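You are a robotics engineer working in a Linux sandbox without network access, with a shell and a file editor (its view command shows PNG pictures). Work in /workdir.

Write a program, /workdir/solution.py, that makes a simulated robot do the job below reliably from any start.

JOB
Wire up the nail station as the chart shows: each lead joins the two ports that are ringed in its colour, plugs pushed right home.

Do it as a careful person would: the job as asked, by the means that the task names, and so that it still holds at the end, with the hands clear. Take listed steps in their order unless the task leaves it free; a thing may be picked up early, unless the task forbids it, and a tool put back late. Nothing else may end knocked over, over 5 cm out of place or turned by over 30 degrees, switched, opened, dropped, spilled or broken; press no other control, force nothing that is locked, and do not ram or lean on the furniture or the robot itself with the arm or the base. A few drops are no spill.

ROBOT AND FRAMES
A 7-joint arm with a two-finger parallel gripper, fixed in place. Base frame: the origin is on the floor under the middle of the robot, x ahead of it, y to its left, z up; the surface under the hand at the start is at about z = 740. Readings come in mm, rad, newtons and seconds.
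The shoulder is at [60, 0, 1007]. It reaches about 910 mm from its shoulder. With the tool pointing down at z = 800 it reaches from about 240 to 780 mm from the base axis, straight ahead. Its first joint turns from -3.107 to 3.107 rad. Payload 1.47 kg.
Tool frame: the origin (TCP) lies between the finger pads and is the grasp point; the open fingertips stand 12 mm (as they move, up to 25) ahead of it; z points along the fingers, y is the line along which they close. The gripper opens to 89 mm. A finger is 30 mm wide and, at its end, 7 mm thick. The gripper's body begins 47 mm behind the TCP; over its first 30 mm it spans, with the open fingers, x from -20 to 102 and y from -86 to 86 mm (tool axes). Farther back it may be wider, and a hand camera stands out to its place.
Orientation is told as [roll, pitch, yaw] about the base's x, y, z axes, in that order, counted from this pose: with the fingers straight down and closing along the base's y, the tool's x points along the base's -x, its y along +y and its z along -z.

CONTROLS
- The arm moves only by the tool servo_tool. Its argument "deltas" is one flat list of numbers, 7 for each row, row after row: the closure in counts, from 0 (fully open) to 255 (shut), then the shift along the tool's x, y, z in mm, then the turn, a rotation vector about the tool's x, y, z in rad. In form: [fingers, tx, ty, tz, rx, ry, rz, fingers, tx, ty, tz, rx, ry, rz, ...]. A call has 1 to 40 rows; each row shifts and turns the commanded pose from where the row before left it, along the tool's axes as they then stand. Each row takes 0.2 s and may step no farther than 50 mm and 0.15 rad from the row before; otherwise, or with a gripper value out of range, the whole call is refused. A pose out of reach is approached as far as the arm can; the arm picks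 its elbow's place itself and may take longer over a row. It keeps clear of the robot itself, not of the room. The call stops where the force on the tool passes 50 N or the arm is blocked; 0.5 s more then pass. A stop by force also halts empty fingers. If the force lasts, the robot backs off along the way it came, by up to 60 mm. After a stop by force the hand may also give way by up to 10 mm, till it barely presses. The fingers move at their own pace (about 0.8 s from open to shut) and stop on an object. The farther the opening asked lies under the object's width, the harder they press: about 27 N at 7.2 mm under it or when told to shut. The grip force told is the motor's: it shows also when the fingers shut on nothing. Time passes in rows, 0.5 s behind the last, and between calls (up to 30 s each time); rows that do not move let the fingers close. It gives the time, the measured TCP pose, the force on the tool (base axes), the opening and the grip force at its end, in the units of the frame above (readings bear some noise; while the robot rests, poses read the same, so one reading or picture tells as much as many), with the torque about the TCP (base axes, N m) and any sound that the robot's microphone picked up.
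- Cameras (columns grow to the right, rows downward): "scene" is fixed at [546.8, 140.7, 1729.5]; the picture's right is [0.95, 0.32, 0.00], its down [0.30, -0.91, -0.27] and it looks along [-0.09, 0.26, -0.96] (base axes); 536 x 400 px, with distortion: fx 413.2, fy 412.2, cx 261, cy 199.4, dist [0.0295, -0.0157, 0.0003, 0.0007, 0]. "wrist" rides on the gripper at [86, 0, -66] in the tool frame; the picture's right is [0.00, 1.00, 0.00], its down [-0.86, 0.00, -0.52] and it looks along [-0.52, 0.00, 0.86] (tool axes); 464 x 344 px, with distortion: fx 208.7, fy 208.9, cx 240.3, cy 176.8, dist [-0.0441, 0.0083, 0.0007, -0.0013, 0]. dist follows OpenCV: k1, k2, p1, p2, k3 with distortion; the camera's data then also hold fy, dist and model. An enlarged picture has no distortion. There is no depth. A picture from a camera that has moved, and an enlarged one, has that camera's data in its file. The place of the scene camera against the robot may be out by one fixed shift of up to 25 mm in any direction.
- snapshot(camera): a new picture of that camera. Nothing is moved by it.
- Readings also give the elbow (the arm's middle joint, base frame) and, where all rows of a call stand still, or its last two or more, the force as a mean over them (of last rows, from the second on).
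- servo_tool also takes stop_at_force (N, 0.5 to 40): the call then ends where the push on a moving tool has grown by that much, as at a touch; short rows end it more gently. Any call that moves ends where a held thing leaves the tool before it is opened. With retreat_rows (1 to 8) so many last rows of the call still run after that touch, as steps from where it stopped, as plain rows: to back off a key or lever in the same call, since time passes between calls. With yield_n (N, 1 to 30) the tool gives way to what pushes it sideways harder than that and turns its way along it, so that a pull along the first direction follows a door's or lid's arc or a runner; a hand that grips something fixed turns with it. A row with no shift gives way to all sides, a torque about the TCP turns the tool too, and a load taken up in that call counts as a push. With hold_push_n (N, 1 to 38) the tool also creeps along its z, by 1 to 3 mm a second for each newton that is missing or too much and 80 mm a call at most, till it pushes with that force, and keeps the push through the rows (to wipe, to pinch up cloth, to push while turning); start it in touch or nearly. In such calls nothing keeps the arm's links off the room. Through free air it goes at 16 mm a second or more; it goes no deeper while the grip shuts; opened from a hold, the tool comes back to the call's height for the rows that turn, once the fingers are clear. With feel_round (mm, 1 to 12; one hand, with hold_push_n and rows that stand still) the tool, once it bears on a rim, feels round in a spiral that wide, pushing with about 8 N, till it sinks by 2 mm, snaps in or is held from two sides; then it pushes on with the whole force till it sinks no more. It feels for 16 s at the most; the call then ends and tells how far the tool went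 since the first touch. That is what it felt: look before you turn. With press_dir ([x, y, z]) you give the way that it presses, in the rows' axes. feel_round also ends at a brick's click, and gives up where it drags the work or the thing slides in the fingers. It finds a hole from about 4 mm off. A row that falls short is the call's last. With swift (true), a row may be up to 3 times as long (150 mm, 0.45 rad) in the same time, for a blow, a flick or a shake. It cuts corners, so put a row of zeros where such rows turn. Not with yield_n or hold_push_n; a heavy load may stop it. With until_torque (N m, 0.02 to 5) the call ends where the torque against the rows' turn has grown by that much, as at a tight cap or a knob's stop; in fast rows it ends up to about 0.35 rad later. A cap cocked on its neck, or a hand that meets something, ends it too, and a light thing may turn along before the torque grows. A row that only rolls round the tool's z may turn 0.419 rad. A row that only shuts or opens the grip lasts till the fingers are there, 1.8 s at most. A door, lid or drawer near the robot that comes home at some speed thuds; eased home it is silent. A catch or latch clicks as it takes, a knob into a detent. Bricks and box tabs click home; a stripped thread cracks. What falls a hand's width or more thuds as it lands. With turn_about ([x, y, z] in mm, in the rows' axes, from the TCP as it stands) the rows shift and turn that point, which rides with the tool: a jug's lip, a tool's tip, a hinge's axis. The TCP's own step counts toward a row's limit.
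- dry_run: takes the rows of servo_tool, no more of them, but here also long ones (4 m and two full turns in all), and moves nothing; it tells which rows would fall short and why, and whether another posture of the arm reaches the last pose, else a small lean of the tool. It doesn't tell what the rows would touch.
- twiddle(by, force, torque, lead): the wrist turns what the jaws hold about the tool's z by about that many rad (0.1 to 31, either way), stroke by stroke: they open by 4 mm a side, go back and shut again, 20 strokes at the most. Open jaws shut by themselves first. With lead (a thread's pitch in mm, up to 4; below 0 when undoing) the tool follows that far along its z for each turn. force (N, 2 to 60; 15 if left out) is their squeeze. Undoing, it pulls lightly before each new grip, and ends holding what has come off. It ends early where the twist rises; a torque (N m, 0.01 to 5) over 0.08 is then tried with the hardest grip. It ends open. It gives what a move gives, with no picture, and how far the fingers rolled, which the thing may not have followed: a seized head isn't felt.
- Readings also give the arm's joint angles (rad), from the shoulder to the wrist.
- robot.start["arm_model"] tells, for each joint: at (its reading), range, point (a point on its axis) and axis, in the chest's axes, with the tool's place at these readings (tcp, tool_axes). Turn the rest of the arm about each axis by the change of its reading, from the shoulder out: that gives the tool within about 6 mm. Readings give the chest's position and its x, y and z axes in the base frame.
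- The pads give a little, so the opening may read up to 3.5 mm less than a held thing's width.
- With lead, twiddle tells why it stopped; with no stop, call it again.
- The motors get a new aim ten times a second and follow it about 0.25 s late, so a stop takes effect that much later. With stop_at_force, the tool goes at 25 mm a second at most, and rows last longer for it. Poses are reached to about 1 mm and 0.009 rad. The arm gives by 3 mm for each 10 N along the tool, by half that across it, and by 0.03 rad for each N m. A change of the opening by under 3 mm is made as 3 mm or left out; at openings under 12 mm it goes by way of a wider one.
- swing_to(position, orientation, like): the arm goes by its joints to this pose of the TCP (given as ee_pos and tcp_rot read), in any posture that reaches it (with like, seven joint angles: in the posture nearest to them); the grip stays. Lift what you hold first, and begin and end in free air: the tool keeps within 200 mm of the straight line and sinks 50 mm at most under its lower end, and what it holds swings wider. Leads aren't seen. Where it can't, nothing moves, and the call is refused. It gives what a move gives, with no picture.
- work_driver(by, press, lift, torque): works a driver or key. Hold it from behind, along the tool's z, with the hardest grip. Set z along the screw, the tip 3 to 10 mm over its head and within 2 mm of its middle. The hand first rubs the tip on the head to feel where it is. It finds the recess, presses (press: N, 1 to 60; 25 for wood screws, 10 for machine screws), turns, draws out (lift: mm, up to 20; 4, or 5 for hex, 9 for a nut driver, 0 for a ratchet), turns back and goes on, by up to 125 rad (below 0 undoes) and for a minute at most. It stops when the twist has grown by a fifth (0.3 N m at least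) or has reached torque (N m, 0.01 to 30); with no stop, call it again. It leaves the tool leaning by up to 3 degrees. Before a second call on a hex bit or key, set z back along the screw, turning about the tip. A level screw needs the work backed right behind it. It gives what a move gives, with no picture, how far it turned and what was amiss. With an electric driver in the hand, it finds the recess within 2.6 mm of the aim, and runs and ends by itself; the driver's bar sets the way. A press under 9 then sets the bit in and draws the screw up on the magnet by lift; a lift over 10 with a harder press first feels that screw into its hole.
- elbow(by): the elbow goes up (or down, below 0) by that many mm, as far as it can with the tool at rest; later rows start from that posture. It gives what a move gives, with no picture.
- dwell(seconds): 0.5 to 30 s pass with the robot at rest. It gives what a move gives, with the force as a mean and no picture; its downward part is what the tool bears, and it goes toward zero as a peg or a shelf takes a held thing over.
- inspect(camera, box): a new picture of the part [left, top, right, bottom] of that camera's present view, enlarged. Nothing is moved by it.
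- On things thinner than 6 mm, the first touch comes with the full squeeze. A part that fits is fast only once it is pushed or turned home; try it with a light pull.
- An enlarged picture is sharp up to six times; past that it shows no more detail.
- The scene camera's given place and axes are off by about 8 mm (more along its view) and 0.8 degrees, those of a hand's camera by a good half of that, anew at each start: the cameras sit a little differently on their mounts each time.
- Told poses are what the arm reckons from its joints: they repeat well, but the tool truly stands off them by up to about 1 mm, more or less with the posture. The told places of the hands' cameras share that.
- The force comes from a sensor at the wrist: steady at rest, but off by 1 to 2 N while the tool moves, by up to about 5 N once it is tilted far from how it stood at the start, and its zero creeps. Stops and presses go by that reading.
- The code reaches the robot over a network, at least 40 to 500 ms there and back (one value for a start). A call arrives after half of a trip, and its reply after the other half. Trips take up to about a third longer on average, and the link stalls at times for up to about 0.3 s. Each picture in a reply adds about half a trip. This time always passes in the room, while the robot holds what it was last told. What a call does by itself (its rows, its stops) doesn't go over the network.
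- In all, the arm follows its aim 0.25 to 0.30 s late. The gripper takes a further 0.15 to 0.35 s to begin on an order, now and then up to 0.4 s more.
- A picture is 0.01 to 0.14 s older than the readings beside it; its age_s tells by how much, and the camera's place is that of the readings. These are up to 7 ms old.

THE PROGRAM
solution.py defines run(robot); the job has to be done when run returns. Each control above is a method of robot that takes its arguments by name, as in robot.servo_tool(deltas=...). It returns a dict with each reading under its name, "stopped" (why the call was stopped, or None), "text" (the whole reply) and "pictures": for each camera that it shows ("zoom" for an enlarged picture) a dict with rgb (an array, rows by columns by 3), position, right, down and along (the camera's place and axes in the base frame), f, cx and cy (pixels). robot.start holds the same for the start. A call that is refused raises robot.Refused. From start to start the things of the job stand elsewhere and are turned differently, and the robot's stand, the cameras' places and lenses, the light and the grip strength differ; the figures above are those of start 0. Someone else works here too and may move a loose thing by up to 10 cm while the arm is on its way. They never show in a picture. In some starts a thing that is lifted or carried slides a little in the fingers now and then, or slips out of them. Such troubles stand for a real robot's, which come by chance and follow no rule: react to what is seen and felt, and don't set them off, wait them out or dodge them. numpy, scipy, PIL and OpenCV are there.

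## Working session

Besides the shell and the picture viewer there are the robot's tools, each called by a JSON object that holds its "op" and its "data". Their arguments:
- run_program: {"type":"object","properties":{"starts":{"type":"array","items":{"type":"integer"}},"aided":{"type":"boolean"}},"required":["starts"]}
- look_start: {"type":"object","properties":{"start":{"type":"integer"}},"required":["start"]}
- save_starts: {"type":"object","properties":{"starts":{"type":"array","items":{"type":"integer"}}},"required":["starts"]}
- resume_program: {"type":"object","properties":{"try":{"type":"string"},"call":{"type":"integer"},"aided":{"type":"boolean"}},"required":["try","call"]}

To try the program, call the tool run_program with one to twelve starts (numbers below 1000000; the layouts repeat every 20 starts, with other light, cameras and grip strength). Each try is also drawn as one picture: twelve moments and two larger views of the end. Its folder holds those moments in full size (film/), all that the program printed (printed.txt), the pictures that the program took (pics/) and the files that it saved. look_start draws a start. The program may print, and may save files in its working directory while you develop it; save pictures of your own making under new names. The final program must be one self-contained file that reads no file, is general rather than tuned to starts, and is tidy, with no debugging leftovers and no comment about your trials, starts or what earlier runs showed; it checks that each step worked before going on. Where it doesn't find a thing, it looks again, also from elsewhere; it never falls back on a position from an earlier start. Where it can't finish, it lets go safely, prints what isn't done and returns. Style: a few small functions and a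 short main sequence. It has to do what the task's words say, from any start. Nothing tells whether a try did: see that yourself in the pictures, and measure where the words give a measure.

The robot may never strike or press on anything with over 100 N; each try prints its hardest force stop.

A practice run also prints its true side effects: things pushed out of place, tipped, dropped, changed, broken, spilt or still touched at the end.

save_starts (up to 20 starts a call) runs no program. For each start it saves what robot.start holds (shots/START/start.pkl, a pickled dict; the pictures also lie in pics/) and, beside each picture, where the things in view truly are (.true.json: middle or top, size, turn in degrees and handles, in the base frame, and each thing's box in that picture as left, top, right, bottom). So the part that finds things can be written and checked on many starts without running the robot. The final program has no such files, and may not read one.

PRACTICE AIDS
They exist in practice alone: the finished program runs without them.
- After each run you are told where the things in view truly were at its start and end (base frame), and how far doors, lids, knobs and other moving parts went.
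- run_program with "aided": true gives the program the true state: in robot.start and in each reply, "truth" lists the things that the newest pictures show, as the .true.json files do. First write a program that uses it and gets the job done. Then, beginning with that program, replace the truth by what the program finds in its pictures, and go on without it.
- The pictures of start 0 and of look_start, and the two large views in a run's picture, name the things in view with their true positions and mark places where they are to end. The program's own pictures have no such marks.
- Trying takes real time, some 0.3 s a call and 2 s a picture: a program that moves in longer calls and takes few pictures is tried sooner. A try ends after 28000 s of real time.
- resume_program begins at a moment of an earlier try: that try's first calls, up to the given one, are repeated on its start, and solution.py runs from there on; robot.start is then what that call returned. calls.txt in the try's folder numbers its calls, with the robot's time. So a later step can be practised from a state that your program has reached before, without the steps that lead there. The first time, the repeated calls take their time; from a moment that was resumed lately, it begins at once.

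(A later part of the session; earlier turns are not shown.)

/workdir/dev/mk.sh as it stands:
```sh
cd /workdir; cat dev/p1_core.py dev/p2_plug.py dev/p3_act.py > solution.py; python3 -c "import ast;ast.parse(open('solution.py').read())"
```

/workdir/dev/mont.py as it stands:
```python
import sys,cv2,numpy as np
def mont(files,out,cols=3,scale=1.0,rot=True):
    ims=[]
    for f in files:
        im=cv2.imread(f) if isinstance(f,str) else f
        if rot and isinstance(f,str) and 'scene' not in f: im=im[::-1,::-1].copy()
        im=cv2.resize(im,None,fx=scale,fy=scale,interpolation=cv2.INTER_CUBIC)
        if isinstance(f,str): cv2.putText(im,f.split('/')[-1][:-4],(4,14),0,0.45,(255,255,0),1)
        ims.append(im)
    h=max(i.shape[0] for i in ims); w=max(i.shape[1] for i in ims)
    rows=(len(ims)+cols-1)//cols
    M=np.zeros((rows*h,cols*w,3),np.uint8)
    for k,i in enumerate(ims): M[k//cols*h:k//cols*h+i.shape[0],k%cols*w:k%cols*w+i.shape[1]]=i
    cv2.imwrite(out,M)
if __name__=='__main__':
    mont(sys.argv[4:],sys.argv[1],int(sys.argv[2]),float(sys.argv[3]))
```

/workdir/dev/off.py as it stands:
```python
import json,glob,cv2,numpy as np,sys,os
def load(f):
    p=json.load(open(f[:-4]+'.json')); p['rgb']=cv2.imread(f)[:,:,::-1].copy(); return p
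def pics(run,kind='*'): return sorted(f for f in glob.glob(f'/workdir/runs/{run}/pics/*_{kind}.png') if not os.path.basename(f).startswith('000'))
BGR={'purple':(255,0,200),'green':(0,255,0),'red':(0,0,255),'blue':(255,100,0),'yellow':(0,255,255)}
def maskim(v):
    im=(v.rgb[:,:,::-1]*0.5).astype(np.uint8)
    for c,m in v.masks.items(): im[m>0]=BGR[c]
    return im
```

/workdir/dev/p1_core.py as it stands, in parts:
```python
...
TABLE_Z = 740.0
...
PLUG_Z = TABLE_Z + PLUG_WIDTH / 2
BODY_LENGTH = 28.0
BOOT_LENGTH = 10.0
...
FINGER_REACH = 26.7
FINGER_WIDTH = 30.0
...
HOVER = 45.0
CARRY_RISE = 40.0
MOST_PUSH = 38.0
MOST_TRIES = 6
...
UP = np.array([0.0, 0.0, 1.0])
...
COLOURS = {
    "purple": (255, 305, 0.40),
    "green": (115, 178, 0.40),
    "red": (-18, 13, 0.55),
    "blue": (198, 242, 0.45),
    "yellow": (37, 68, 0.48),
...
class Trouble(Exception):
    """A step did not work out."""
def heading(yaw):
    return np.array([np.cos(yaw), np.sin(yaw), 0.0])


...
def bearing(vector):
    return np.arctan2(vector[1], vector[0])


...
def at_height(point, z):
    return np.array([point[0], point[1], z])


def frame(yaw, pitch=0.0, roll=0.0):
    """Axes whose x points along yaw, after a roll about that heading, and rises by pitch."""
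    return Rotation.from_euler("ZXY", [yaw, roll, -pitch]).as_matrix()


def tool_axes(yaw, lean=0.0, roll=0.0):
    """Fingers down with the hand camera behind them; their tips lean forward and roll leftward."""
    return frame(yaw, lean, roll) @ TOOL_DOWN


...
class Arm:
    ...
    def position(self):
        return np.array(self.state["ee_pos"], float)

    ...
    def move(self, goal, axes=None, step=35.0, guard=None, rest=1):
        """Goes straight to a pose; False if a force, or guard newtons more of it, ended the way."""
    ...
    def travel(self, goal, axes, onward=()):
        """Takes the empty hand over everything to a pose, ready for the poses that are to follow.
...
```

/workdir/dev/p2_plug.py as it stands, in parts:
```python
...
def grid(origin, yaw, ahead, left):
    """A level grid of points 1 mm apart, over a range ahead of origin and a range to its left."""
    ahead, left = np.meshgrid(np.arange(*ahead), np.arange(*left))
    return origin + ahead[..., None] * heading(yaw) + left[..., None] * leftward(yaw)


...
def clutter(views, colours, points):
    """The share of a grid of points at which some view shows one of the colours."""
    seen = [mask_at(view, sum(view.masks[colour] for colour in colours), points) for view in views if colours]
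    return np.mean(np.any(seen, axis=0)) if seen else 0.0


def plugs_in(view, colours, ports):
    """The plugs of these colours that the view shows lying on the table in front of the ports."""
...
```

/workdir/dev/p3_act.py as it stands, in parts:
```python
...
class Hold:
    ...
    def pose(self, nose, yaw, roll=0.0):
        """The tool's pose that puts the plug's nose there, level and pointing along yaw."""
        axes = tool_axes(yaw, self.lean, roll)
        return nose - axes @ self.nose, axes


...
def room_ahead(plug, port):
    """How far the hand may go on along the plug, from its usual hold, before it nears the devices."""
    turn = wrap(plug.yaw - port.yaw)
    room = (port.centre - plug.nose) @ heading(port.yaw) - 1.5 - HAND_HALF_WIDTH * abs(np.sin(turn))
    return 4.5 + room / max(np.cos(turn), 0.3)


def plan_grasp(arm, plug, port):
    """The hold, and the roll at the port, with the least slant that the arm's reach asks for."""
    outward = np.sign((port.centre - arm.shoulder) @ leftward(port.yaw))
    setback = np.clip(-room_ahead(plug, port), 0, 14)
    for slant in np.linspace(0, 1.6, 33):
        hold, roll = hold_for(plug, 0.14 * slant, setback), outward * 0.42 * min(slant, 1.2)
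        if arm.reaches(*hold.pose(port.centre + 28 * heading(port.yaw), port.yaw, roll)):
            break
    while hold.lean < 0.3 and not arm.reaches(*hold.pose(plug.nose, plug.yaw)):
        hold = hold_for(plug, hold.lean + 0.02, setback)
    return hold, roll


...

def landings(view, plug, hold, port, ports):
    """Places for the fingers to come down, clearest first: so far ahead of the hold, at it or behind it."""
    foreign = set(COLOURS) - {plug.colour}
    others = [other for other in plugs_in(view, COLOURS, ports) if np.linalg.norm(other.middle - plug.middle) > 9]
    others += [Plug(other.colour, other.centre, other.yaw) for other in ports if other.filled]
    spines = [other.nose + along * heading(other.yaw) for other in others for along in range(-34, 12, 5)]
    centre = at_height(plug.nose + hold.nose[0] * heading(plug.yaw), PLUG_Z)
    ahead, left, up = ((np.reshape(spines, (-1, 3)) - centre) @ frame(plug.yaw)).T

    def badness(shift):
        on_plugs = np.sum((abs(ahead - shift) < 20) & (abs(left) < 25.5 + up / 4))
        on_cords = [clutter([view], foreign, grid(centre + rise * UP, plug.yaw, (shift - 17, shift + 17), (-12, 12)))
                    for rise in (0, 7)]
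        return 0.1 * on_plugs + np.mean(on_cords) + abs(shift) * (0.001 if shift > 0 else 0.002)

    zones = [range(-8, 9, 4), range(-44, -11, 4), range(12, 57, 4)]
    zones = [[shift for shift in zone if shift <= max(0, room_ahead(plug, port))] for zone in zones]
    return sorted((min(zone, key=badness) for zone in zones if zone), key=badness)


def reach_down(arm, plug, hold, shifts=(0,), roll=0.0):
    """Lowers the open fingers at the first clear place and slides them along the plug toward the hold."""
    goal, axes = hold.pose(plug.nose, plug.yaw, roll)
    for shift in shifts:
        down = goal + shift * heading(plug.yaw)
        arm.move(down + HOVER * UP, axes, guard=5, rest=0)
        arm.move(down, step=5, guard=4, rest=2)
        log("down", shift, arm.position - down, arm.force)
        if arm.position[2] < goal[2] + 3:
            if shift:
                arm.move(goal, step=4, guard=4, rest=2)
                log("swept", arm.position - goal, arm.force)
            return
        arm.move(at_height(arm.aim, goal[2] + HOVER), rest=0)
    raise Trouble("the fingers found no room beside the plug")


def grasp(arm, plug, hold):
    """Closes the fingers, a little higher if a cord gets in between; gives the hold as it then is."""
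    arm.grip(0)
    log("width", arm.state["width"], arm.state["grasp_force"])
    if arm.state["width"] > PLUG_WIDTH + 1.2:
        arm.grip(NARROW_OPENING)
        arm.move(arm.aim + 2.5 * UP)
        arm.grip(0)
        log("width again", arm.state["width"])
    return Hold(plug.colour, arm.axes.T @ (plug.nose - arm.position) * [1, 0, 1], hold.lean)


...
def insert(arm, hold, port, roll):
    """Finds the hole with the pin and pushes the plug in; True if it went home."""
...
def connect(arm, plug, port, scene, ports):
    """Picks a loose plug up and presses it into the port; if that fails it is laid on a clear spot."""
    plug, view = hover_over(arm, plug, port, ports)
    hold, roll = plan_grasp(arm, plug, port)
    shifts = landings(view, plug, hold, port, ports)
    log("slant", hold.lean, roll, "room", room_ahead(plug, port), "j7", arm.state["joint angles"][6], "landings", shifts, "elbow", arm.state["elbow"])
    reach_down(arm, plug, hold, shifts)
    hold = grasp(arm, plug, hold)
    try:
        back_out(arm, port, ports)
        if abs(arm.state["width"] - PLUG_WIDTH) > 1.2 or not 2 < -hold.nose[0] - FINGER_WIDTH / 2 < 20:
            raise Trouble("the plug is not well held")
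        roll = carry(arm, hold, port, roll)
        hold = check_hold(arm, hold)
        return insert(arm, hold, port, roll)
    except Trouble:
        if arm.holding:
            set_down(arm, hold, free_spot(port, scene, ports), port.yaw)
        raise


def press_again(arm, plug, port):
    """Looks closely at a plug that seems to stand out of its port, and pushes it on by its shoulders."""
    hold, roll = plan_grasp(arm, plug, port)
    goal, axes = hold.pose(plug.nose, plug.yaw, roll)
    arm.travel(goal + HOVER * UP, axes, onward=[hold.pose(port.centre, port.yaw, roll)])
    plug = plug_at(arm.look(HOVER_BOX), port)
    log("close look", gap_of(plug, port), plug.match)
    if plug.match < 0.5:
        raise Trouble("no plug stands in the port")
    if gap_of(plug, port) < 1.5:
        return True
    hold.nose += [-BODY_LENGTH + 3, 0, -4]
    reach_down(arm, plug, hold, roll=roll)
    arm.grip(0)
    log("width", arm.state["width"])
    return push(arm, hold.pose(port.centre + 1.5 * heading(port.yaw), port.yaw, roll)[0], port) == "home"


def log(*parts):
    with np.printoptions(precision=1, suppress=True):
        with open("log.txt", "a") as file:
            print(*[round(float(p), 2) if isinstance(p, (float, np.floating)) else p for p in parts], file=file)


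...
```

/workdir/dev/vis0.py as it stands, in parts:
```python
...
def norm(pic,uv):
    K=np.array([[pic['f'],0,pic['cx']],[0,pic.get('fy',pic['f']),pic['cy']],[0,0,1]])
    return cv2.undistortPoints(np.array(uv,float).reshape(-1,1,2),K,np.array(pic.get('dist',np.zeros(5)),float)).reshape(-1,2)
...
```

View /workdir/v/a.png

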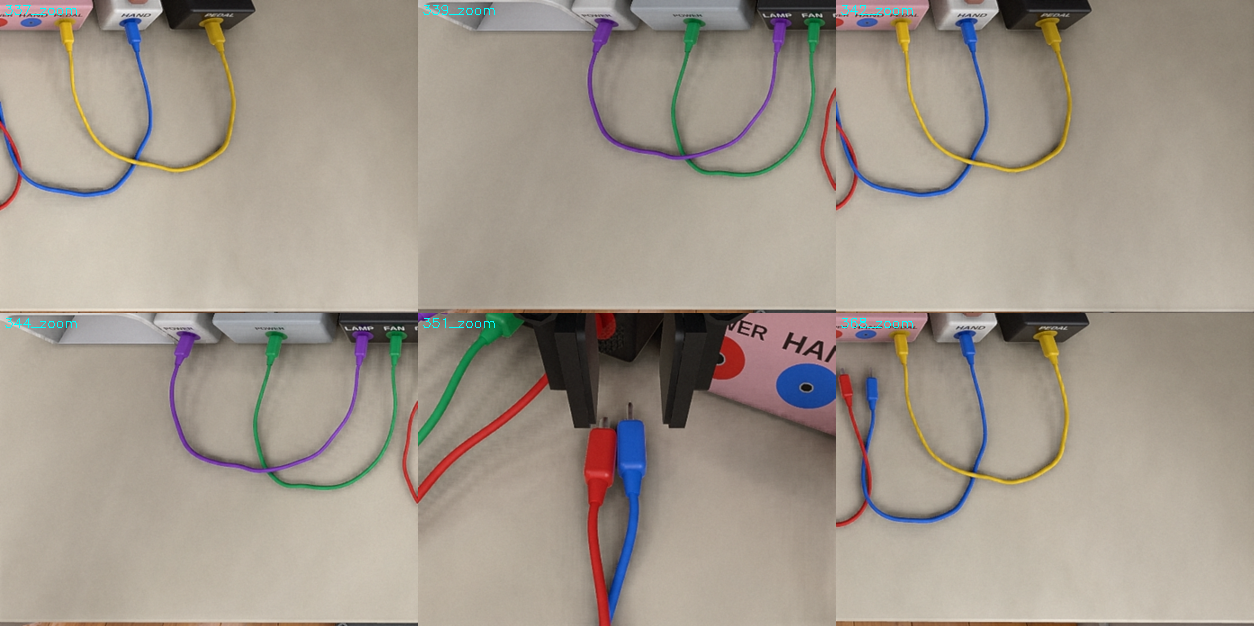

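```bash
cd /workdir && python3 - <<'EOF'
s=open('dev/p2_plug.py').read()
s+='''

def cord_of(views, plug):
    """Points 8 mm apart along the cord, as it runs over the table from the plug's boot on."""
    point = at_height(plug.nose - (BODY_LENGTH + BOOT_LENGTH) * heading(plug.yaw), TABLE_Z + 3)
    track, yaw = [point], plug.yaw + np.pi
    for _ in range(24):
        yaw += max(np.linspace(-0.6, 0.6, 13), key=lambda bend: (
            clutter(views, [plug.colour], grid(track[-1], yaw + bend, (2, 20), (-2, 3))) - 0.15 * abs(bend)))
        track.append(track[-1] + 8 * heading(yaw))
    return track
'''
open('dev/p2_plug.py','w').write(s)
s=open('dev/p3_act.py').read()
def sub(a,b,new):
    global s
    i=s.index(a); j=s.index(b,i); s=s[:i]+new+s[j:]
sub('def landings','def grasp','''def landings(view, plug, hold, port, ports):
    """Where the fingers can come down clear of other plugs: so far ahead of the hold, the fewest cords first."""
    spines = [other.nose + along * heading(other.yaw) for other in plugs_in(view, COLOURS, ports)
              if np.linalg.norm(other.middle - plug.middle) > 9 for along in range(-34, 12, 5)]
    seated = [other.centre - back * heading(other.yaw) for other in ports if other.filled for back in range(0, 61, 5)]
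    centre = at_height(plug.nose + hold.nose[0] * heading(plug.yaw), PLUG_Z)
    room = room_ahead(plug, port) + MOST_SETBACK * (room_ahead(plug, port) < 0)

    def clear(points, start, end, half_width):
        ahead, left, _ = ((np.reshape(points, (-1, 3)) - centre) @ frame(plug.yaw)).T
        return not np.any((ahead > start - 19) & (ahead < end + 19) & (abs(left) < half_width))

    def on_cords(shift):
        patches = [grid(centre + rise * UP, plug.yaw, (shift - 17, shift + 17), (-12, 12)) for rise in (0, 7)]
        return np.mean([clutter([view], set(COLOURS) - {plug.colour}, patch) for patch in patches]) + abs(shift) / 800

    zones = [[shift for shift in zone if shift <= room and clear(spines, shift, shift, 24)
              and clear(seated, min(shift, 0), max(shift, 0), 24)]
             for zone in (range(-8, 9, 4), range(-28, -11, 4), range(12, 57, 4)) if room >= 0]
    return sorted((min(zone, key=on_cords) for zone in zones if zone), key=on_cords)


def reach_down(arm, plug, hold, shifts=(0,), roll=0.0):
    """Lowers the open fingers at the first place that lets them and slides them to the hold; True if they got there."""
    goal, axes = hold.pose(plug.nose, plug.yaw, roll)
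    for shift in shifts:
        down = goal + shift * heading(plug.yaw)
        arm.move(down + HOVER * UP, axes, guard=5, rest=0)
        arm.move(down, step=5, guard=4, rest=2)
        log("down", shift, arm.position - down, arm.force)
        if shift and arm.position[2] < goal[2] + 3:
            arm.move(goal, step=4, guard=4, rest=2)
            log("swept", arm.position - goal, arm.force)
        if np.linalg.norm(arm.position - goal) < 3:
            return True
        arm.move(at_height(arm.aim, goal[2] + HOVER), rest=0)
    return False


def draw_out(arm, plug, port, views):
    """Grips a clear stretch of a hemmed-in plug's cord and draws it along its own track."""
    track, foreign = cord_of(views, plug), set(COLOURS) - {plug.colour}

    def yaw_at(i):
        along = track[i - 2] - track[i + 2]
        return bearing(along * np.sign(along @ heading(port.yaw)))

    def badness(i):
        return (8 * clutter(views, foreign, grid(track[i], yaw_at(i), (-18, 18), (-20, 20)))
                - clutter(views, [plug.colour], grid(track[i], yaw_at(i), (-12, 12), (-2, 3)))
                + max(0, 75 - (port.centre - track[i]) @ heading(port.yaw)) / 20 + i / 40)

    best = min(range(2, len(track) - 6), key=badness)
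    axes = tool_axes(yaw_at(best))
    grip, end = (at_height(track[i], TABLE_Z + FINGER_REACH) for i in (best, best + 6))
    log("draw out", best, badness(best), grip, end, np.degrees(yaw_at(best)))
    arm.travel(grip + HOVER * UP, axes, onward=[(grip, axes), (end, axes)])
    arm.move(grip - 2 * UP, step=5, guard=3)
    arm.move(arm.position + 0.7 * UP)
    arm.grip(0)
    log("  cord", arm.position - grip, arm.state["width"], arm.force)
    arm.move(arm.aim + 5 * UP, rest=0)
    arm.move(end + 5 * UP, step=8, guard=4)
    log("  drawn", arm.position - end, arm.state["width"], arm.force)


''')
s=s.replace('''np.clip(-room_ahead(plug, port), 0, 14)''','''np.clip(-room_ahead(plug, port), 0, MOST_SETBACK)''')
s=s.replace('''    reach_down(arm, plug, hold, shifts)
''','''    if not reach_down(arm, plug, hold, shifts):
        draw_out(arm, plug, port, scene.views)
        raise Trouble("it was hemmed in and had to be drawn out first")
''')
s=s.replace('''    reach_down(arm, plug, hold, roll=roll)
''','''    if not reach_down(arm, plug, hold, roll=roll):
        raise Trouble("the fingers found no room behind the plug")
''')
s=s.replace(''' or not 2 < -hold.nose[0] - FINGER_WIDTH / 2 < 20:''',':')
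open('dev/p3_act.py','w').write(s)
s=open('dev/p1_core.py').read()
s=s.replace("MOST_PUSH =","MOST_SETBACK = 14.0\nMOST_PUSH =")
open('dev/p1_core.py','w').write(s)
EOF
python3 dev/mkres.py 011_start22; tail -1 runs/012_start22/calls.txt; head -2 runs/012_start22/calls.txt
```

```text
543 756.5 s inspect
1 0.2 s dry_run
2 3.0 s servo_tool
```

{"op": "resume_program", "data": {"try": "012_start22", "call": 400}}

```text
start 22: the program ran to its end; ended at 720 s after 99 calls; force stops 0; side effects: none; picture: runs/013_start22/film.png
truly, at the start (base frame, mm): purple lead middle [130.0, 424.0, 743.0]; purple plug middle [200.0, 512.0, 746.0], turned -59.0 degrees; purple plug middle [240.0, 445.0, 746.0], turned -59.0 degrees; green lead middle [277.0, 309.0, 743.0]; green plug middle [369.0, 372.0, 746.0], turned -75.0 degrees; green plug middle [388.0, 297.0, 746.0], turned -79.0 degrees; red lead middle [379.0, 240.0, 744.0]; red plug middle [438.0, 343.0, 746.0], turned -47.0 degrees; red plug middle [476.0, 278.0, 747.0], turned -45.0 degrees; blue lead middle [447.0, 161.0, 744.0]; blue plug middle [504.0, 252.0, 746.0], turned -54.0 degrees; blue plug middle [561.0, 199.0, 746.0], turned -55.0 degrees; yellow lead middle [570.0, 4.0, 743.0]; yellow plug middle [664.0, 68.0, 746.0], turned -76.0 degrees; yellow plug middle [683.0, -7.0, 746.0], turned -76.0 degrees
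truly, at the end (base frame, mm): purple lead middle [302.0, 394.0, 752.0]; purple plug middle [292.0, 539.0, 766.0], turned -45.0 degrees; purple plug middle [446.0, 385.0, 765.0], turned -46.0 degrees; green lead middle [349.0, 337.0, 750.0]; green plug middle [370.0, 461.0, 765.0], turned -45.0 degrees; green plug middle [475.0, 355.0, 765.0], turned -45.0 degrees; red lead middle [455.0, 229.0, 751.0]; red plug middle [505.0, 325.0, 765.0], turned -45.0 degrees; red plug middle [553.0, 277.0, 765.0], turned -44.0 degrees; blue lead middle [559.0, 126.0, 751.0]; blue plug middle [585.0, 249.0, 766.0], turned -45.0 degrees; blue plug middle [672.0, 162.0, 766.0], turned -45.0 degrees; yellow lead middle [605.0, 85.0, 753.0]; yellow plug middle [614.0, 219.0, 766.0], turned -45.0 degrees; yellow plug middle [742.0, 92.0, 766.0], turned -45.0 degrees
blue plug: it was hemmed in and had to be drawn out first
blue plug: it was hemmed in and had to be drawn out first
done 10 [1, 1, 1, 1, 1, 1, 3, 1, 1, 1]
```

```bash
cd /workdir && grep -v -E "^seats" runs/013_start22/log.txt | sed 's/the force on the tool changed.*got//' | cut -c1-140 | sed -n 2,48p; python3 - <<'EOF'
import sys
sys.path.insert(0,'dev')
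from off import *
from mont import mont
zs=[f for f in pics('013_start22','zoom') if abs(load(f)['f']-403.5)<2 and load(f)['position'][2]<1000]
print(len(zs))
mont(zs[:3],'v/a.png',3,0.9)
EOF
```

```text
overview 0 115 1 []
overview 180 80 1 []
overview -180 80 1 [('b', -42, -15, 18, 0.73)]
costs [(0.2, 'b')]
MOVE blue 82 try 1 t 608.3
hover [553.7 275.4 746.5] 61.86 0.73 moved [ 0.4 -0.4  0. ] -1.66
slant 0.0 -0.0 room 8.55 j7 -3.02 landings [] elbow [330.1, -109.0, 1070.0]
draw out 15 -0.49 [478.4 142.5 766.7] [498.2  98.9 766.7] 103.41
  stopped: stopped in row 11:  [ 0.3 -0.7  0.3]
  cord [-0.3 -1.9 -0.5] 2.7 [ 0.2 -1.1 -0.2]
  drawn [ 0.1 -1.   4.8] 2.7 [ 0.1 -0.7 -0.2]
TROUBLE blue it was hemmed in and had to be drawn out first
overview 0 115 1 [('b', -31, -54, 37, 0.7)]
costs [(1.8, 'b')]
MOVE blue 82 try 2 t 641.2
hover [517.9 255.5 746.5] 81.76 0.6 moved [ 0.2 -0.7  0. ] -0.58
slant 0.0 -0.0 room 45.33 j7 2.39 landings [] elbow [218.8, 21.0, 1258.1]
draw out 11 -0.57 [485.2 134.5 766.7] [497.8  89.3 766.7] 81.76
  cord [ 0.1  0.  -0.3] 2.7 [ 0.4 -0.8 -0.6]
  drawn [-0.3 -0.1  4.8] 2.7 [ 0.1 -0.6  0. ]
TROUBLE blue it was hemmed in and had to be drawn out first
overview 0 115 1 [('b', -41, -103, 57, 0.84)]
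costs [(3.4, 'b')]
MOVE blue 82 try 3 t 669.4
hover [489.7 214.1 746.5] 102.1 0.82 moved [-0.7 -0.3  0. ] 0.13
slant 0.0 -0.0 room 140.23 j7 1.99 landings [16, 8, -28] elbow [194.1, 5.1, 1273.0]
down 16 [ 0.2  0.4 -0.3] [0.6 0.2 0.7]
swept [ 0.4 -0.   0.1] [-0.1 -0.3  0.2]
width 13.3 27.2
carry 0.0 -0.0
hold [-19.6   0.   23.4] 0.0 slid [ 0.4 -1. ] 0.03 match 0.88 0.89 pose [523.4, 189.2, 811.1] [0.004, 0.002, 0.791]
ready [ 0.1  0.1 -0.6] [ 0.3 -0.8 -0.1]
  push 4.4 gap 11.5 [-0.3 -0. ] [-0.6  1.8]  13.3
  push 8.4 gap 10.0 [-0.6 -0.1] [0.4 3.2]  13.3
  push 7.1 gap 7.4 [-0.3  0.3] [0.2 1.4]  13.3
  push 12.8 gap 6.1 [-0.3  0.3] [1.1 3.9]  13.3
  push 16.2 gap 5.5 [-0.3  0.5] [1.4 4.4]  13.3
  push 20.5 gap 4.5 [-0.2  0.9] [1.6 5.3]  13.3
  push 16.3 gap 0.3 [-0.3  0.8] [1.  2.6] snap 13.3
  push 20.2 gap 0.3 [-0.4  0.9] [1.5 3.6]  13.3
overview 0 115 0 []
costs []
0Traceback (most recent call last):
  File "<stdin>", line 7, in <module>
  File "/workdir/dev/mont.py", line 10, in mont
    h=max(i.shape[0] for i in ims); w=max(i.shape[1] for i in ims)
ValueError: max() iterable argument is empty
```

View /workdir/v/a.png

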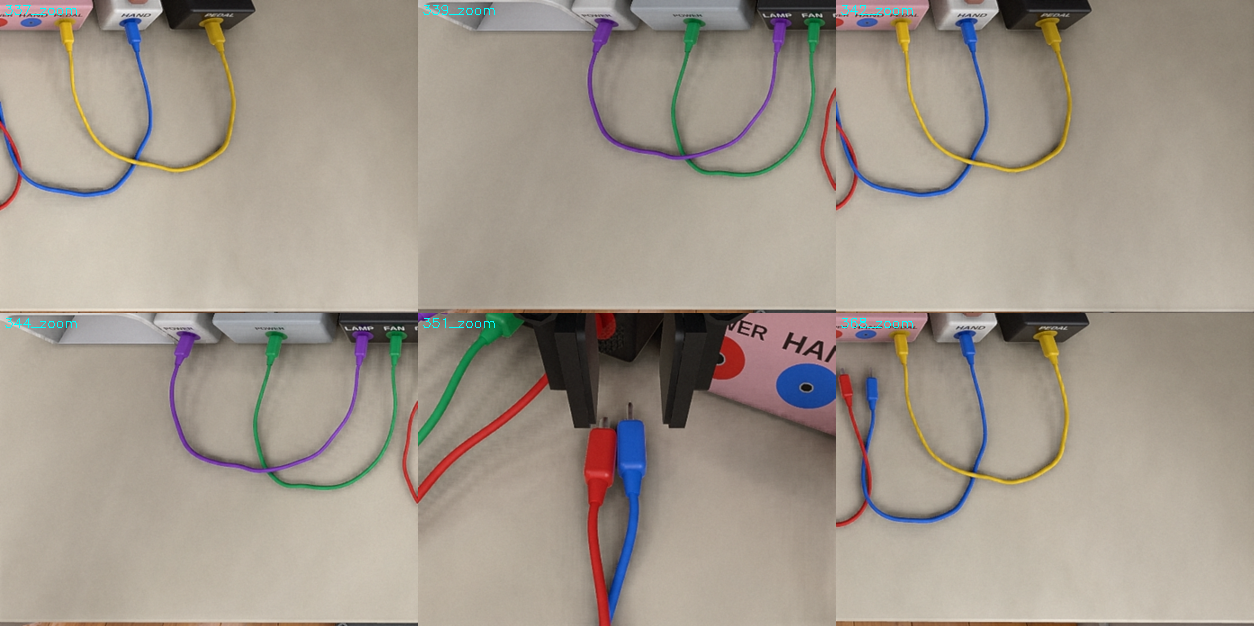

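```bash
cd /workdir && sh dev/mk.sh && wc -l solution.py && cat dev/p1_core.py
```

```text
1014 solution.py
"""Wire up the nail station: each lead goes into the two ports that are ringed in its colour.

Lengths are in mm, angles in rad, forces in N, all in the robot's base frame.
"""
from dataclasses import dataclass

import cv2
import numpy as np
from scipy.optimize import least_squares, minimize
from scipy.spatial.transform import Rotation

TABLE_Z = 740.0
PORT_Z = TABLE_Z + 26.0
RING_RADIUS = 13.0
TRAVEL_Z = TABLE_Z + 135.0
PLUG_WIDTH = 13.0
PLUG_Z = TABLE_Z + PLUG_WIDTH / 2
BODY_LENGTH = 28.0
BOOT_LENGTH = 10.0
PIN_LENGTH = {"purple": 10.0, "green": 10.0, "red": 10.0, "blue": 14.0, "yellow": 14.0}
FULL_OPENING = 88.7
NARROW_OPENING = 22.0
FINGER_REACH = 26.7
FINGER_WIDTH = 30.0
HAND_HALF_WIDTH = 34.0
HOVER = 45.0
CARRY_RISE = 40.0
MOST_SETBACK = 14.0
MOST_PUSH = 38.0
MOST_TRIES = 6
OVERVIEW_BOXES = ([0, 5, 190, 170], [137, 5, 327, 170], [274, 5, 464, 170])
HOVER_BOX = [120, 85, 360, 265]
HOLD_BOX = [180, 175, 300, 275]
UP = np.array([0.0, 0.0, 1.0])
TOOL_DOWN = np.diag([-1.0, 1.0, -1.0])

# Hue range in degrees and least saturation of each colour, with the table balanced to grey.
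COLOURS = {
    "purple": (255, 305, 0.40),
    "green": (115, 178, 0.40),
    "red": (-18, 13, 0.55),
    "blue": (198, 242, 0.45),
    "yellow": (37, 68, 0.48),
}


class Trouble(Exception):
    """A step did not work out."""


def heading(yaw):
    return np.array([np.cos(yaw), np.sin(yaw), 0.0])


def leftward(yaw):
    return heading(yaw + np.pi / 2)


def bearing(vector):
    return np.arctan2(vector[1], vector[0])


def wrap(angle):
    return (angle + np.pi) % (2 * np.pi) - np.pi


def at_height(point, z):
    return np.array([point[0], point[1], z])


def frame(yaw, pitch=0.0, roll=0.0):
    """Axes whose x points along yaw, after a roll about that heading, and rises by pitch."""
    return Rotation.from_euler("ZXY", [yaw, roll, -pitch]).as_matrix()


def tool_axes(yaw, lean=0.0, roll=0.0):
    """Fingers down with the hand camera behind them; their tips lean forward and roll leftward."""
    return frame(yaw, lean, roll) @ TOOL_DOWN


def turn_between(axes, other_axes):
    return Rotation.from_matrix(axes.T @ other_axes).as_rotvec()


# ---------------------------------------------------------------- pictures

def colour_masks(rgb):
    image = cv2.GaussianBlur(rgb.astype(np.float32) / 255, (0, 0), 0.6)
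    hsv = cv2.cvtColor(image, cv2.COLOR_RGB2HSV)
    pale = image[(hsv[..., 1] < 0.35) & (hsv[..., 2] > 0.25) & (hsv[..., 2] < 0.97)]
    if len(pale) > 500:
        cast = np.median(pale / pale.mean(axis=1, keepdims=True), axis=0)
        hsv = cv2.cvtColor(image / cast, cv2.COLOR_RGB2HSV)
    hue, saturation, value = cv2.split(hsv)
    return {name: (((hue - low) % 360 < high - low) & (saturation > least)
                   & (saturation * value > 0.06)).astype(np.uint8)
            for name, (low, high, least) in COLOURS.items()}


class View:
    """A picture with its camera; mount is the camera's offset and turn from its told pose."""

    def __init__(self, picture, mount=np.zeros(6)):
        self.rgb = np.ascontiguousarray(picture["rgb"])
        self.masks = colour_masks(self.rgb)
        self.matrix = np.array([[picture["f"], 0, picture["cx"]],
                                [0, picture.get("fy", picture["f"]), picture["cy"]], [0, 0, 1]])
        self.dist = np.array(picture.get("dist", np.zeros(5)), float)
        self.told_origin = np.array(picture["position"], float)
        self.told_axes = np.column_stack([picture["right"], picture["down"], picture["along"]])
        self.remount(mount)

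    def remount(self, mount):
        self.origin = self.told_origin + self.told_axes @ mount[:3]
        self.axes = self.told_axes @ Rotation.from_rotvec(mount[3:]).as_matrix()

    def rays(self, pixels):
        flat = cv2.undistortPoints(np.array(pixels, float).reshape(-1, 1, 2), self.matrix, self.dist)
        return np.column_stack([flat[:, 0], np.ones(len(flat))]) @ self.axes.T

    def on_plane(self, pixels, point, normal=UP):
        rays = self.rays(pixels)
        return self.origin + rays * ((point - self.origin) @ normal / (rays @ normal))[:, None]

    def project(self, points):
        local = (np.reshape(points, (-1, 3)) - self.origin) @ self.axes
        x, y = (local[:, :2] / np.maximum(local[:, 2:], 1e-3)).T.clip(-2, 2)
        k1, k2, p1, p2, k3 = self.dist
        r2 = x * x + y * y
        gain = 1 + r2 * (k1 + r2 * (k2 + r2 * k3))
        bent = np.column_stack([x * gain + 2 * p1 * x * y + p2 * (r2 + 2 * x * x),
                                y * gain + 2 * p2 * x * y + p1 * (r2 + 2 * y * y)])
        return bent * self.matrix.diagonal()[:2] + self.matrix[:2, 2]


# ---------------------------------------------------------------- the arm

class Arm:
    """Moves the tool to poses in the base frame and keeps track of the commanded pose."""

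    def __init__(self, robot):
        self.robot = robot
        self.state = robot.start
        self.aim, self.aim_axes = self.position, self.axes
        self.closure = 0
        self.mount = np.zeros(6)
        model = robot.start["arm_model"]
        shoulder, elbow, wrist = np.array(model["point"])[[1, 3, 5]]
        self.shoulder = shoulder + robot.start["chest position"]
        self.span = np.linalg.norm(elbow - shoulder) + np.linalg.norm(wrist - elbow)
        hand = np.array(model["tool_axes"]) @ (model["tcp"] - wrist)
        self.hand_length, self.hand_offset = hand[2], np.hypot(*hand[:2])

    @property
    def position(self):
        return np.array(self.state["ee_pos"], float)

    @property
    def axes(self):
        return Rotation.from_euler("xyz", self.state["tcp_rot"]).as_matrix() @ TOOL_DOWN

    @property
    def holding(self):
        return self.closure == 255 and self.state["width"] > 2

    @property
    def force(self):
        return np.array(self.state.get("mean force", self.state["force"]), float)

    def reaches(self, goal, axes):
        """Whether the pose leaves the elbow a little bent."""
        arm = axes.T @ (goal - self.shoulder)
        return np.hypot(arm[2] - self.hand_length, np.hypot(*arm[:2]) - self.hand_offset) < self.span - 10

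    def grip(self, opening):
        self.closure = round(255 * (1 - opening / FULL_OPENING))
        self.state = self.robot.servo_tool(deltas=[self.closure, 0, 0, 0, 0, 0, 0])

    def look(self, box=None):
        if box is None:
            return View(self.robot.snapshot(camera="wrist")["pictures"]["wrist"], self.mount)
        reply = self.robot.inspect(camera="wrist", box=box)
        self.truth = reply.get("truth")
        return View(reply["pictures"]["zoom"], self.mount)

    def move(self, goal, axes=None, step=35.0, guard=None, rest=1):
        """Goes straight to a pose; False if a force, or guard newtons more of it, ended the way."""
        start, start_axes = self.aim, self.aim_axes
        shift = goal - start
        turn = turn_between(start_axes, start_axes if axes is None else axes)
        count = int(np.clip(np.ceil(max(np.linalg.norm(shift) / step, np.linalg.norm(turn) / 0.13)), 1, 38))
        rows = []
        for i in range(count):
            now = start_axes @ Rotation.from_rotvec(turn * i / count).as_matrix()
            rows.append([self.closure, *(now.T @ shift / count), *(turn / count)])
        rows += [[self.closure, 0, 0, 0, 0, 0, 0]] * rest
        options = {"stop_at_force": guard} if guard else {}
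        self.state = self.robot.servo_tool(deltas=np.ravel(rows).tolist(), **options)
        done = 1.0
        if self.state["stopped"]:
            log("  stopped:", self.state["stopped"], self.force)
            done = (self.position - start) @ shift / max(shift @ shift, 1e-6)
        self.aim = start + done * shift
        self.aim_axes = start_axes @ Rotation.from_rotvec(turn * np.clip(done, 0, 1)).as_matrix()
        if np.linalg.norm(self.force) < 2:
            self.recalibrate_aim()
        return not self.state["stopped"]

    def recalibrate_aim(self):
        """An unloaded tool stands at the commanded pose, give or take the joints' friction."""
        miss = self.position - self.aim
        twist = Rotation.from_matrix(self.axes @ self.aim_axes.T).as_rotvec()
        share = 1.0 if np.linalg.norm(miss) > 3 or np.linalg.norm(twist) > 0.03 else 0.25
        self.aim = self.aim + share * miss
        self.aim_axes = Rotation.from_rotvec(share * twist).as_matrix() @ self.aim_axes

    def spin(self, angle, step=0.4):
        count = int(np.ceil(abs(angle) / step))
        rows = [self.closure, 0, 0, 0, 0, 0, float(angle / count)] * count
        self.state = self.robot.servo_tool(deltas=rows + [self.closure, 0, 0, 0, 0, 0, 0])
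        self.aim_axes = self.aim_axes @ Rotation.from_rotvec([0, 0, angle]).as_matrix()
        self.recalibrate_aim()

    @property
    def long_way(self):
        """The spin that takes the last joint from its end of the range toward the other."""
        wrist = self.state["joint angles"][6]
        return -wrist - 2 * np.sign(wrist)

    def can_follow(self, poses, spin=0.0):
        """Whether the joints allow the way through the poses after a spin of the wrist."""
        rows = [[self.closure, 0, 0, 0, 0, 0, spin]]
        here, here_axes = self.aim, self.aim_axes @ Rotation.from_rotvec([0, 0, spin]).as_matrix()
        for goal, axes in poses:
            rows.append([self.closure, *(here_axes.T @ (goal - here)), *turn_between(here_axes, axes)])
            here, here_axes = goal, axes
        return "would fall short" not in self.robot.dry_run(deltas=np.ravel(rows).tolist())

    def travel(self, goal, axes, onward=()):
        """Takes the empty hand over everything to a pose, ready for the poses that are to follow.

        With the hand facing away from the base the last joint stands at one end of its range or
        the other, so it may first have to be wound round to the other end.
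        """
        if self.position[2] < TRAVEL_Z - 5:
            self.move(at_height(self.aim, TRAVEL_Z), rest=0)
        way = [(at_height(goal, max(goal[2], TRAVEL_Z)), axes), (goal, axes), *onward]
        choices = [(count, spin) for count in range(len(way), 1, -1) for spin in (0.0, self.long_way)]
        spin = next((spin for count, spin in choices if self.can_follow(way[:count], spin)), None)
        if spin is None:
            raise Trouble("the arm cannot get there")
        if spin:
            self.spin(spin)
            self.state = self.robot.elbow(by=300)
        if goal[2] < TRAVEL_Z:
            self.move(*way[0], rest=0)
        self.move(goal, axes, rest=2)

    def go_and_look(self, goal, yaw, lean=0.0, boxes=(None,)):
        """Views from a pose, or from as near to it as the arm reaches; none if it cannot."""
        axes = tool_axes(yaw, lean)
        while not self.reaches(goal, axes):
            goal = goal - 5 * heading(bearing(goal - self.shoulder))
        try:
            self.travel(goal, axes)
        except Trouble:
            return []
        return [self.look(box) for box in boxes]


# ---------------------------------------------------------------- the ports

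@dataclass(eq=False)
class Port:
    colour: str
    centre: np.ndarray
    yaw: float
    sightings: list
    filled: bool = False
    tries: int = 0
    home_gap: float = None


def ring_edge(view, ellipse):
    """Points where the ring's colour is half way to that of the face around it."""
    (x, y), (width, height), angle = ellipse
    around = np.linspace(0, 2 * np.pi, 32, endpoint=False)
    turn = Rotation.from_euler("z", angle, degrees=True).as_matrix()[:2, :2]
    spokes = np.column_stack([width / 2 * np.cos(around), height / 2 * np.sin(around)]) @ turn.T
    lengths = np.linalg.norm(spokes, axis=1, keepdims=True)
    offsets = np.linspace(-2.5, 2.5, 21)
    points = [x, y] + spokes[:, None] * (1 + offsets / lengths)[..., None]
    profile = cv2.remap(view.rgb.astype(np.float32), points.astype(np.float32), None, cv2.INTER_LINEAR)
    inside, outside = np.median(profile[:, 0], axis=0), np.median(profile[:, -1], axis=0)
    share = np.clip((profile - outside) @ (inside - outside) / np.sum((inside - outside) ** 2), 0, 1)
    edge = offsets[0] + (share[:, 1:] + share[:, :-1]).mean(axis=1) / 2 * np.ptp(offsets)
    return [x, y] + spokes * (1 + edge[:, None] / lengths)


def has_hole(view, centre, contour):
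    value = view.rgb.max(axis=2)
    column, row = np.round(centre).astype(int)
    halfway = np.round((contour[:, 0] * 2 + centre) / 3).astype(int)
    return value[row - 1:row + 2, column - 1:column + 2].min() < 0.8 * np.median(value[halfway[:, 1], halfway[:, 0]])


def rings_in(view):
    """Colour, centre and edge pixels of every whole ring of a port's size with a hole in it."""
    for colour, mask in view.masks.items():
        for contour in cv2.findContours(mask, cv2.RETR_EXTERNAL, cv2.CHAIN_APPROX_NONE)[0]:
            left, top, width, height = cv2.boundingRect(contour)
            cut_off = min(left, top, mask.shape[1] - left - width, mask.shape[0] - top - height) < 3
            if cut_off or cv2.contourArea(contour) < 60:
                continue
            ellipse = cv2.fitEllipse(contour)
            (x, y), (short, long), _ = ellipse
            oval = abs(cv2.contourArea(contour) / (np.pi * short * long / 4) - 1) < 0.05
            if not oval or short < 0.35 * long or not has_hole(view, (x, y), contour):
                continue
            edge = ring_edge(view, ellipse)
            centre = view.on_plane([(x, y)], PORT_Z * UP)[0]
            rays = view.rays(edge)
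            rays /= np.linalg.norm(rays, axis=1, keepdims=True)
            radius = np.linalg.norm(rays - rays.mean(axis=0), axis=1).max() * np.linalg.norm(centre - view.origin)
            if abs(radius / RING_RADIUS - 1) < 0.2:
                yield colour, centre, edge


def note_rings(view, ports):
    for colour, centre, edge in rings_in(view):
        same = [port for port in ports if port.colour == colour and np.linalg.norm(port.centre - centre) < 30]
        if not same:
            same = [Port(colour, centre, bearing(centre), [])]
            ports += same
        same[0].sightings.append((view, edge))


def row_of(ports):
    """The middle of the row of ports and the yaw that faces it."""
    centres = np.array([port.centre for port in ports])
    middle = centres.mean(axis=0)
    normal = np.linalg.svd(centres[:, :2] - middle[:2])[2][1]
    return middle, bearing(normal * np.sign(normal @ middle[:2]))


def adjust(ports):
    """Fits the ports' places, their common yaw and the camera's mount to all sightings."""
    views = {view for port in ports for view, _ in port.sightings}

    def misfit(values):
        mount, yaw, places = values[:6], values[6], values[7:].reshape(-1, 2)
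        for view in views:
            view.remount(mount)
        parts = [mount[:3] / 4, mount[3:] / 0.008, 3 * (places - places.mean(axis=0)) @ heading(yaw)[:2]]
        for port, place in zip(ports, places):
            centre = at_height(place, PORT_Z)
            for view, edge in port.sightings:
                points = view.on_plane(edge, centre, heading(yaw))
                parts.append(np.linalg.norm(points - centre, axis=1) - RING_RADIUS)
        return np.concatenate(parts)

    guess = np.concatenate([np.zeros(6), [row_of(ports)[1]]] + [port.centre[:2] for port in ports])
    fit = least_squares(misfit, guess, loss="soft_l1", x_scale="jac", max_nfev=30).x
    for port, place in zip(ports, fit[7:].reshape(-1, 2)):
        port.centre, port.yaw = at_height(place, PORT_Z), fit[6]
    return fit[:6]


def work_bearing(robot):
    """The direction from the base in which the scene camera sees coloured things on the table."""
    view = View(robot.start["pictures"]["scene"])
    bearings = []
    for colour in ("purple", "green", "blue"):
        pixels = np.argwhere(view.masks[colour])[:, ::-1]
        if len(pixels):
            points = view.on_plane(pixels, TABLE_Z * UP)[:, :2]
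            near = points[np.linalg.norm(points, axis=1) < 850]
            if len(near) > 10:
                bearings.append(bearing(np.median(near, axis=0)))
    return np.mean([min(bearings), max(bearings)]) if bearings else bearing(robot.start["ee_pos"])


def survey(arm):
    """Finds two ports of each colour, and calibrates the hand camera on their rings."""
    ports, ahead = [], work_bearing(arm.robot)
    for side in (0.0, -0.3, 0.3, -0.6, 0.6):
        for view in arm.go_and_look(at_height(520 * heading(ahead + side), TRAVEL_Z + 50), ahead + side, 0.3):
            note_rings(view, ports)
        if len({port.colour for port in ports}) == len(COLOURS):
            break
    if len(ports) < 3:
        raise Trouble("the ports were not found")
    middle, yaw = row_of(ports)
    for along, skew, lean in ((200, -0.4, 0.35), (240, 0.3, 0.15), (20, -0.3, -0.05), (-20, 0.4, 0.35),
                              (-200, 0.45, 0.15), (-240, -0.1, 0.3), (-320, 0.2, 0.3), (-100, 0, 0.2),
                              (100, 0, 0.2), (320, 0, 0.3)):
        spot = middle + along * leftward(yaw) - (120 - 160 * lean) * heading(yaw + skew) * (1 if lean > 0 else 0.3)
        for view in arm.go_and_look(at_height(spot, TRAVEL_Z), yaw + skew, lean):
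            note_rings(view, ports)
        sure = [port.colour for port in ports if len(port.sightings) >= 2]
        if along < -200 and all(sure.count(colour) >= 2 for colour in COLOURS):
            break
    ports.sort(key=lambda port: -len(port.sightings))
    ports = [port for colour in COLOURS for port in [p for p in ports if p.colour == colour][:2]]
    arm.mount = adjust(ports)
    return ports
```

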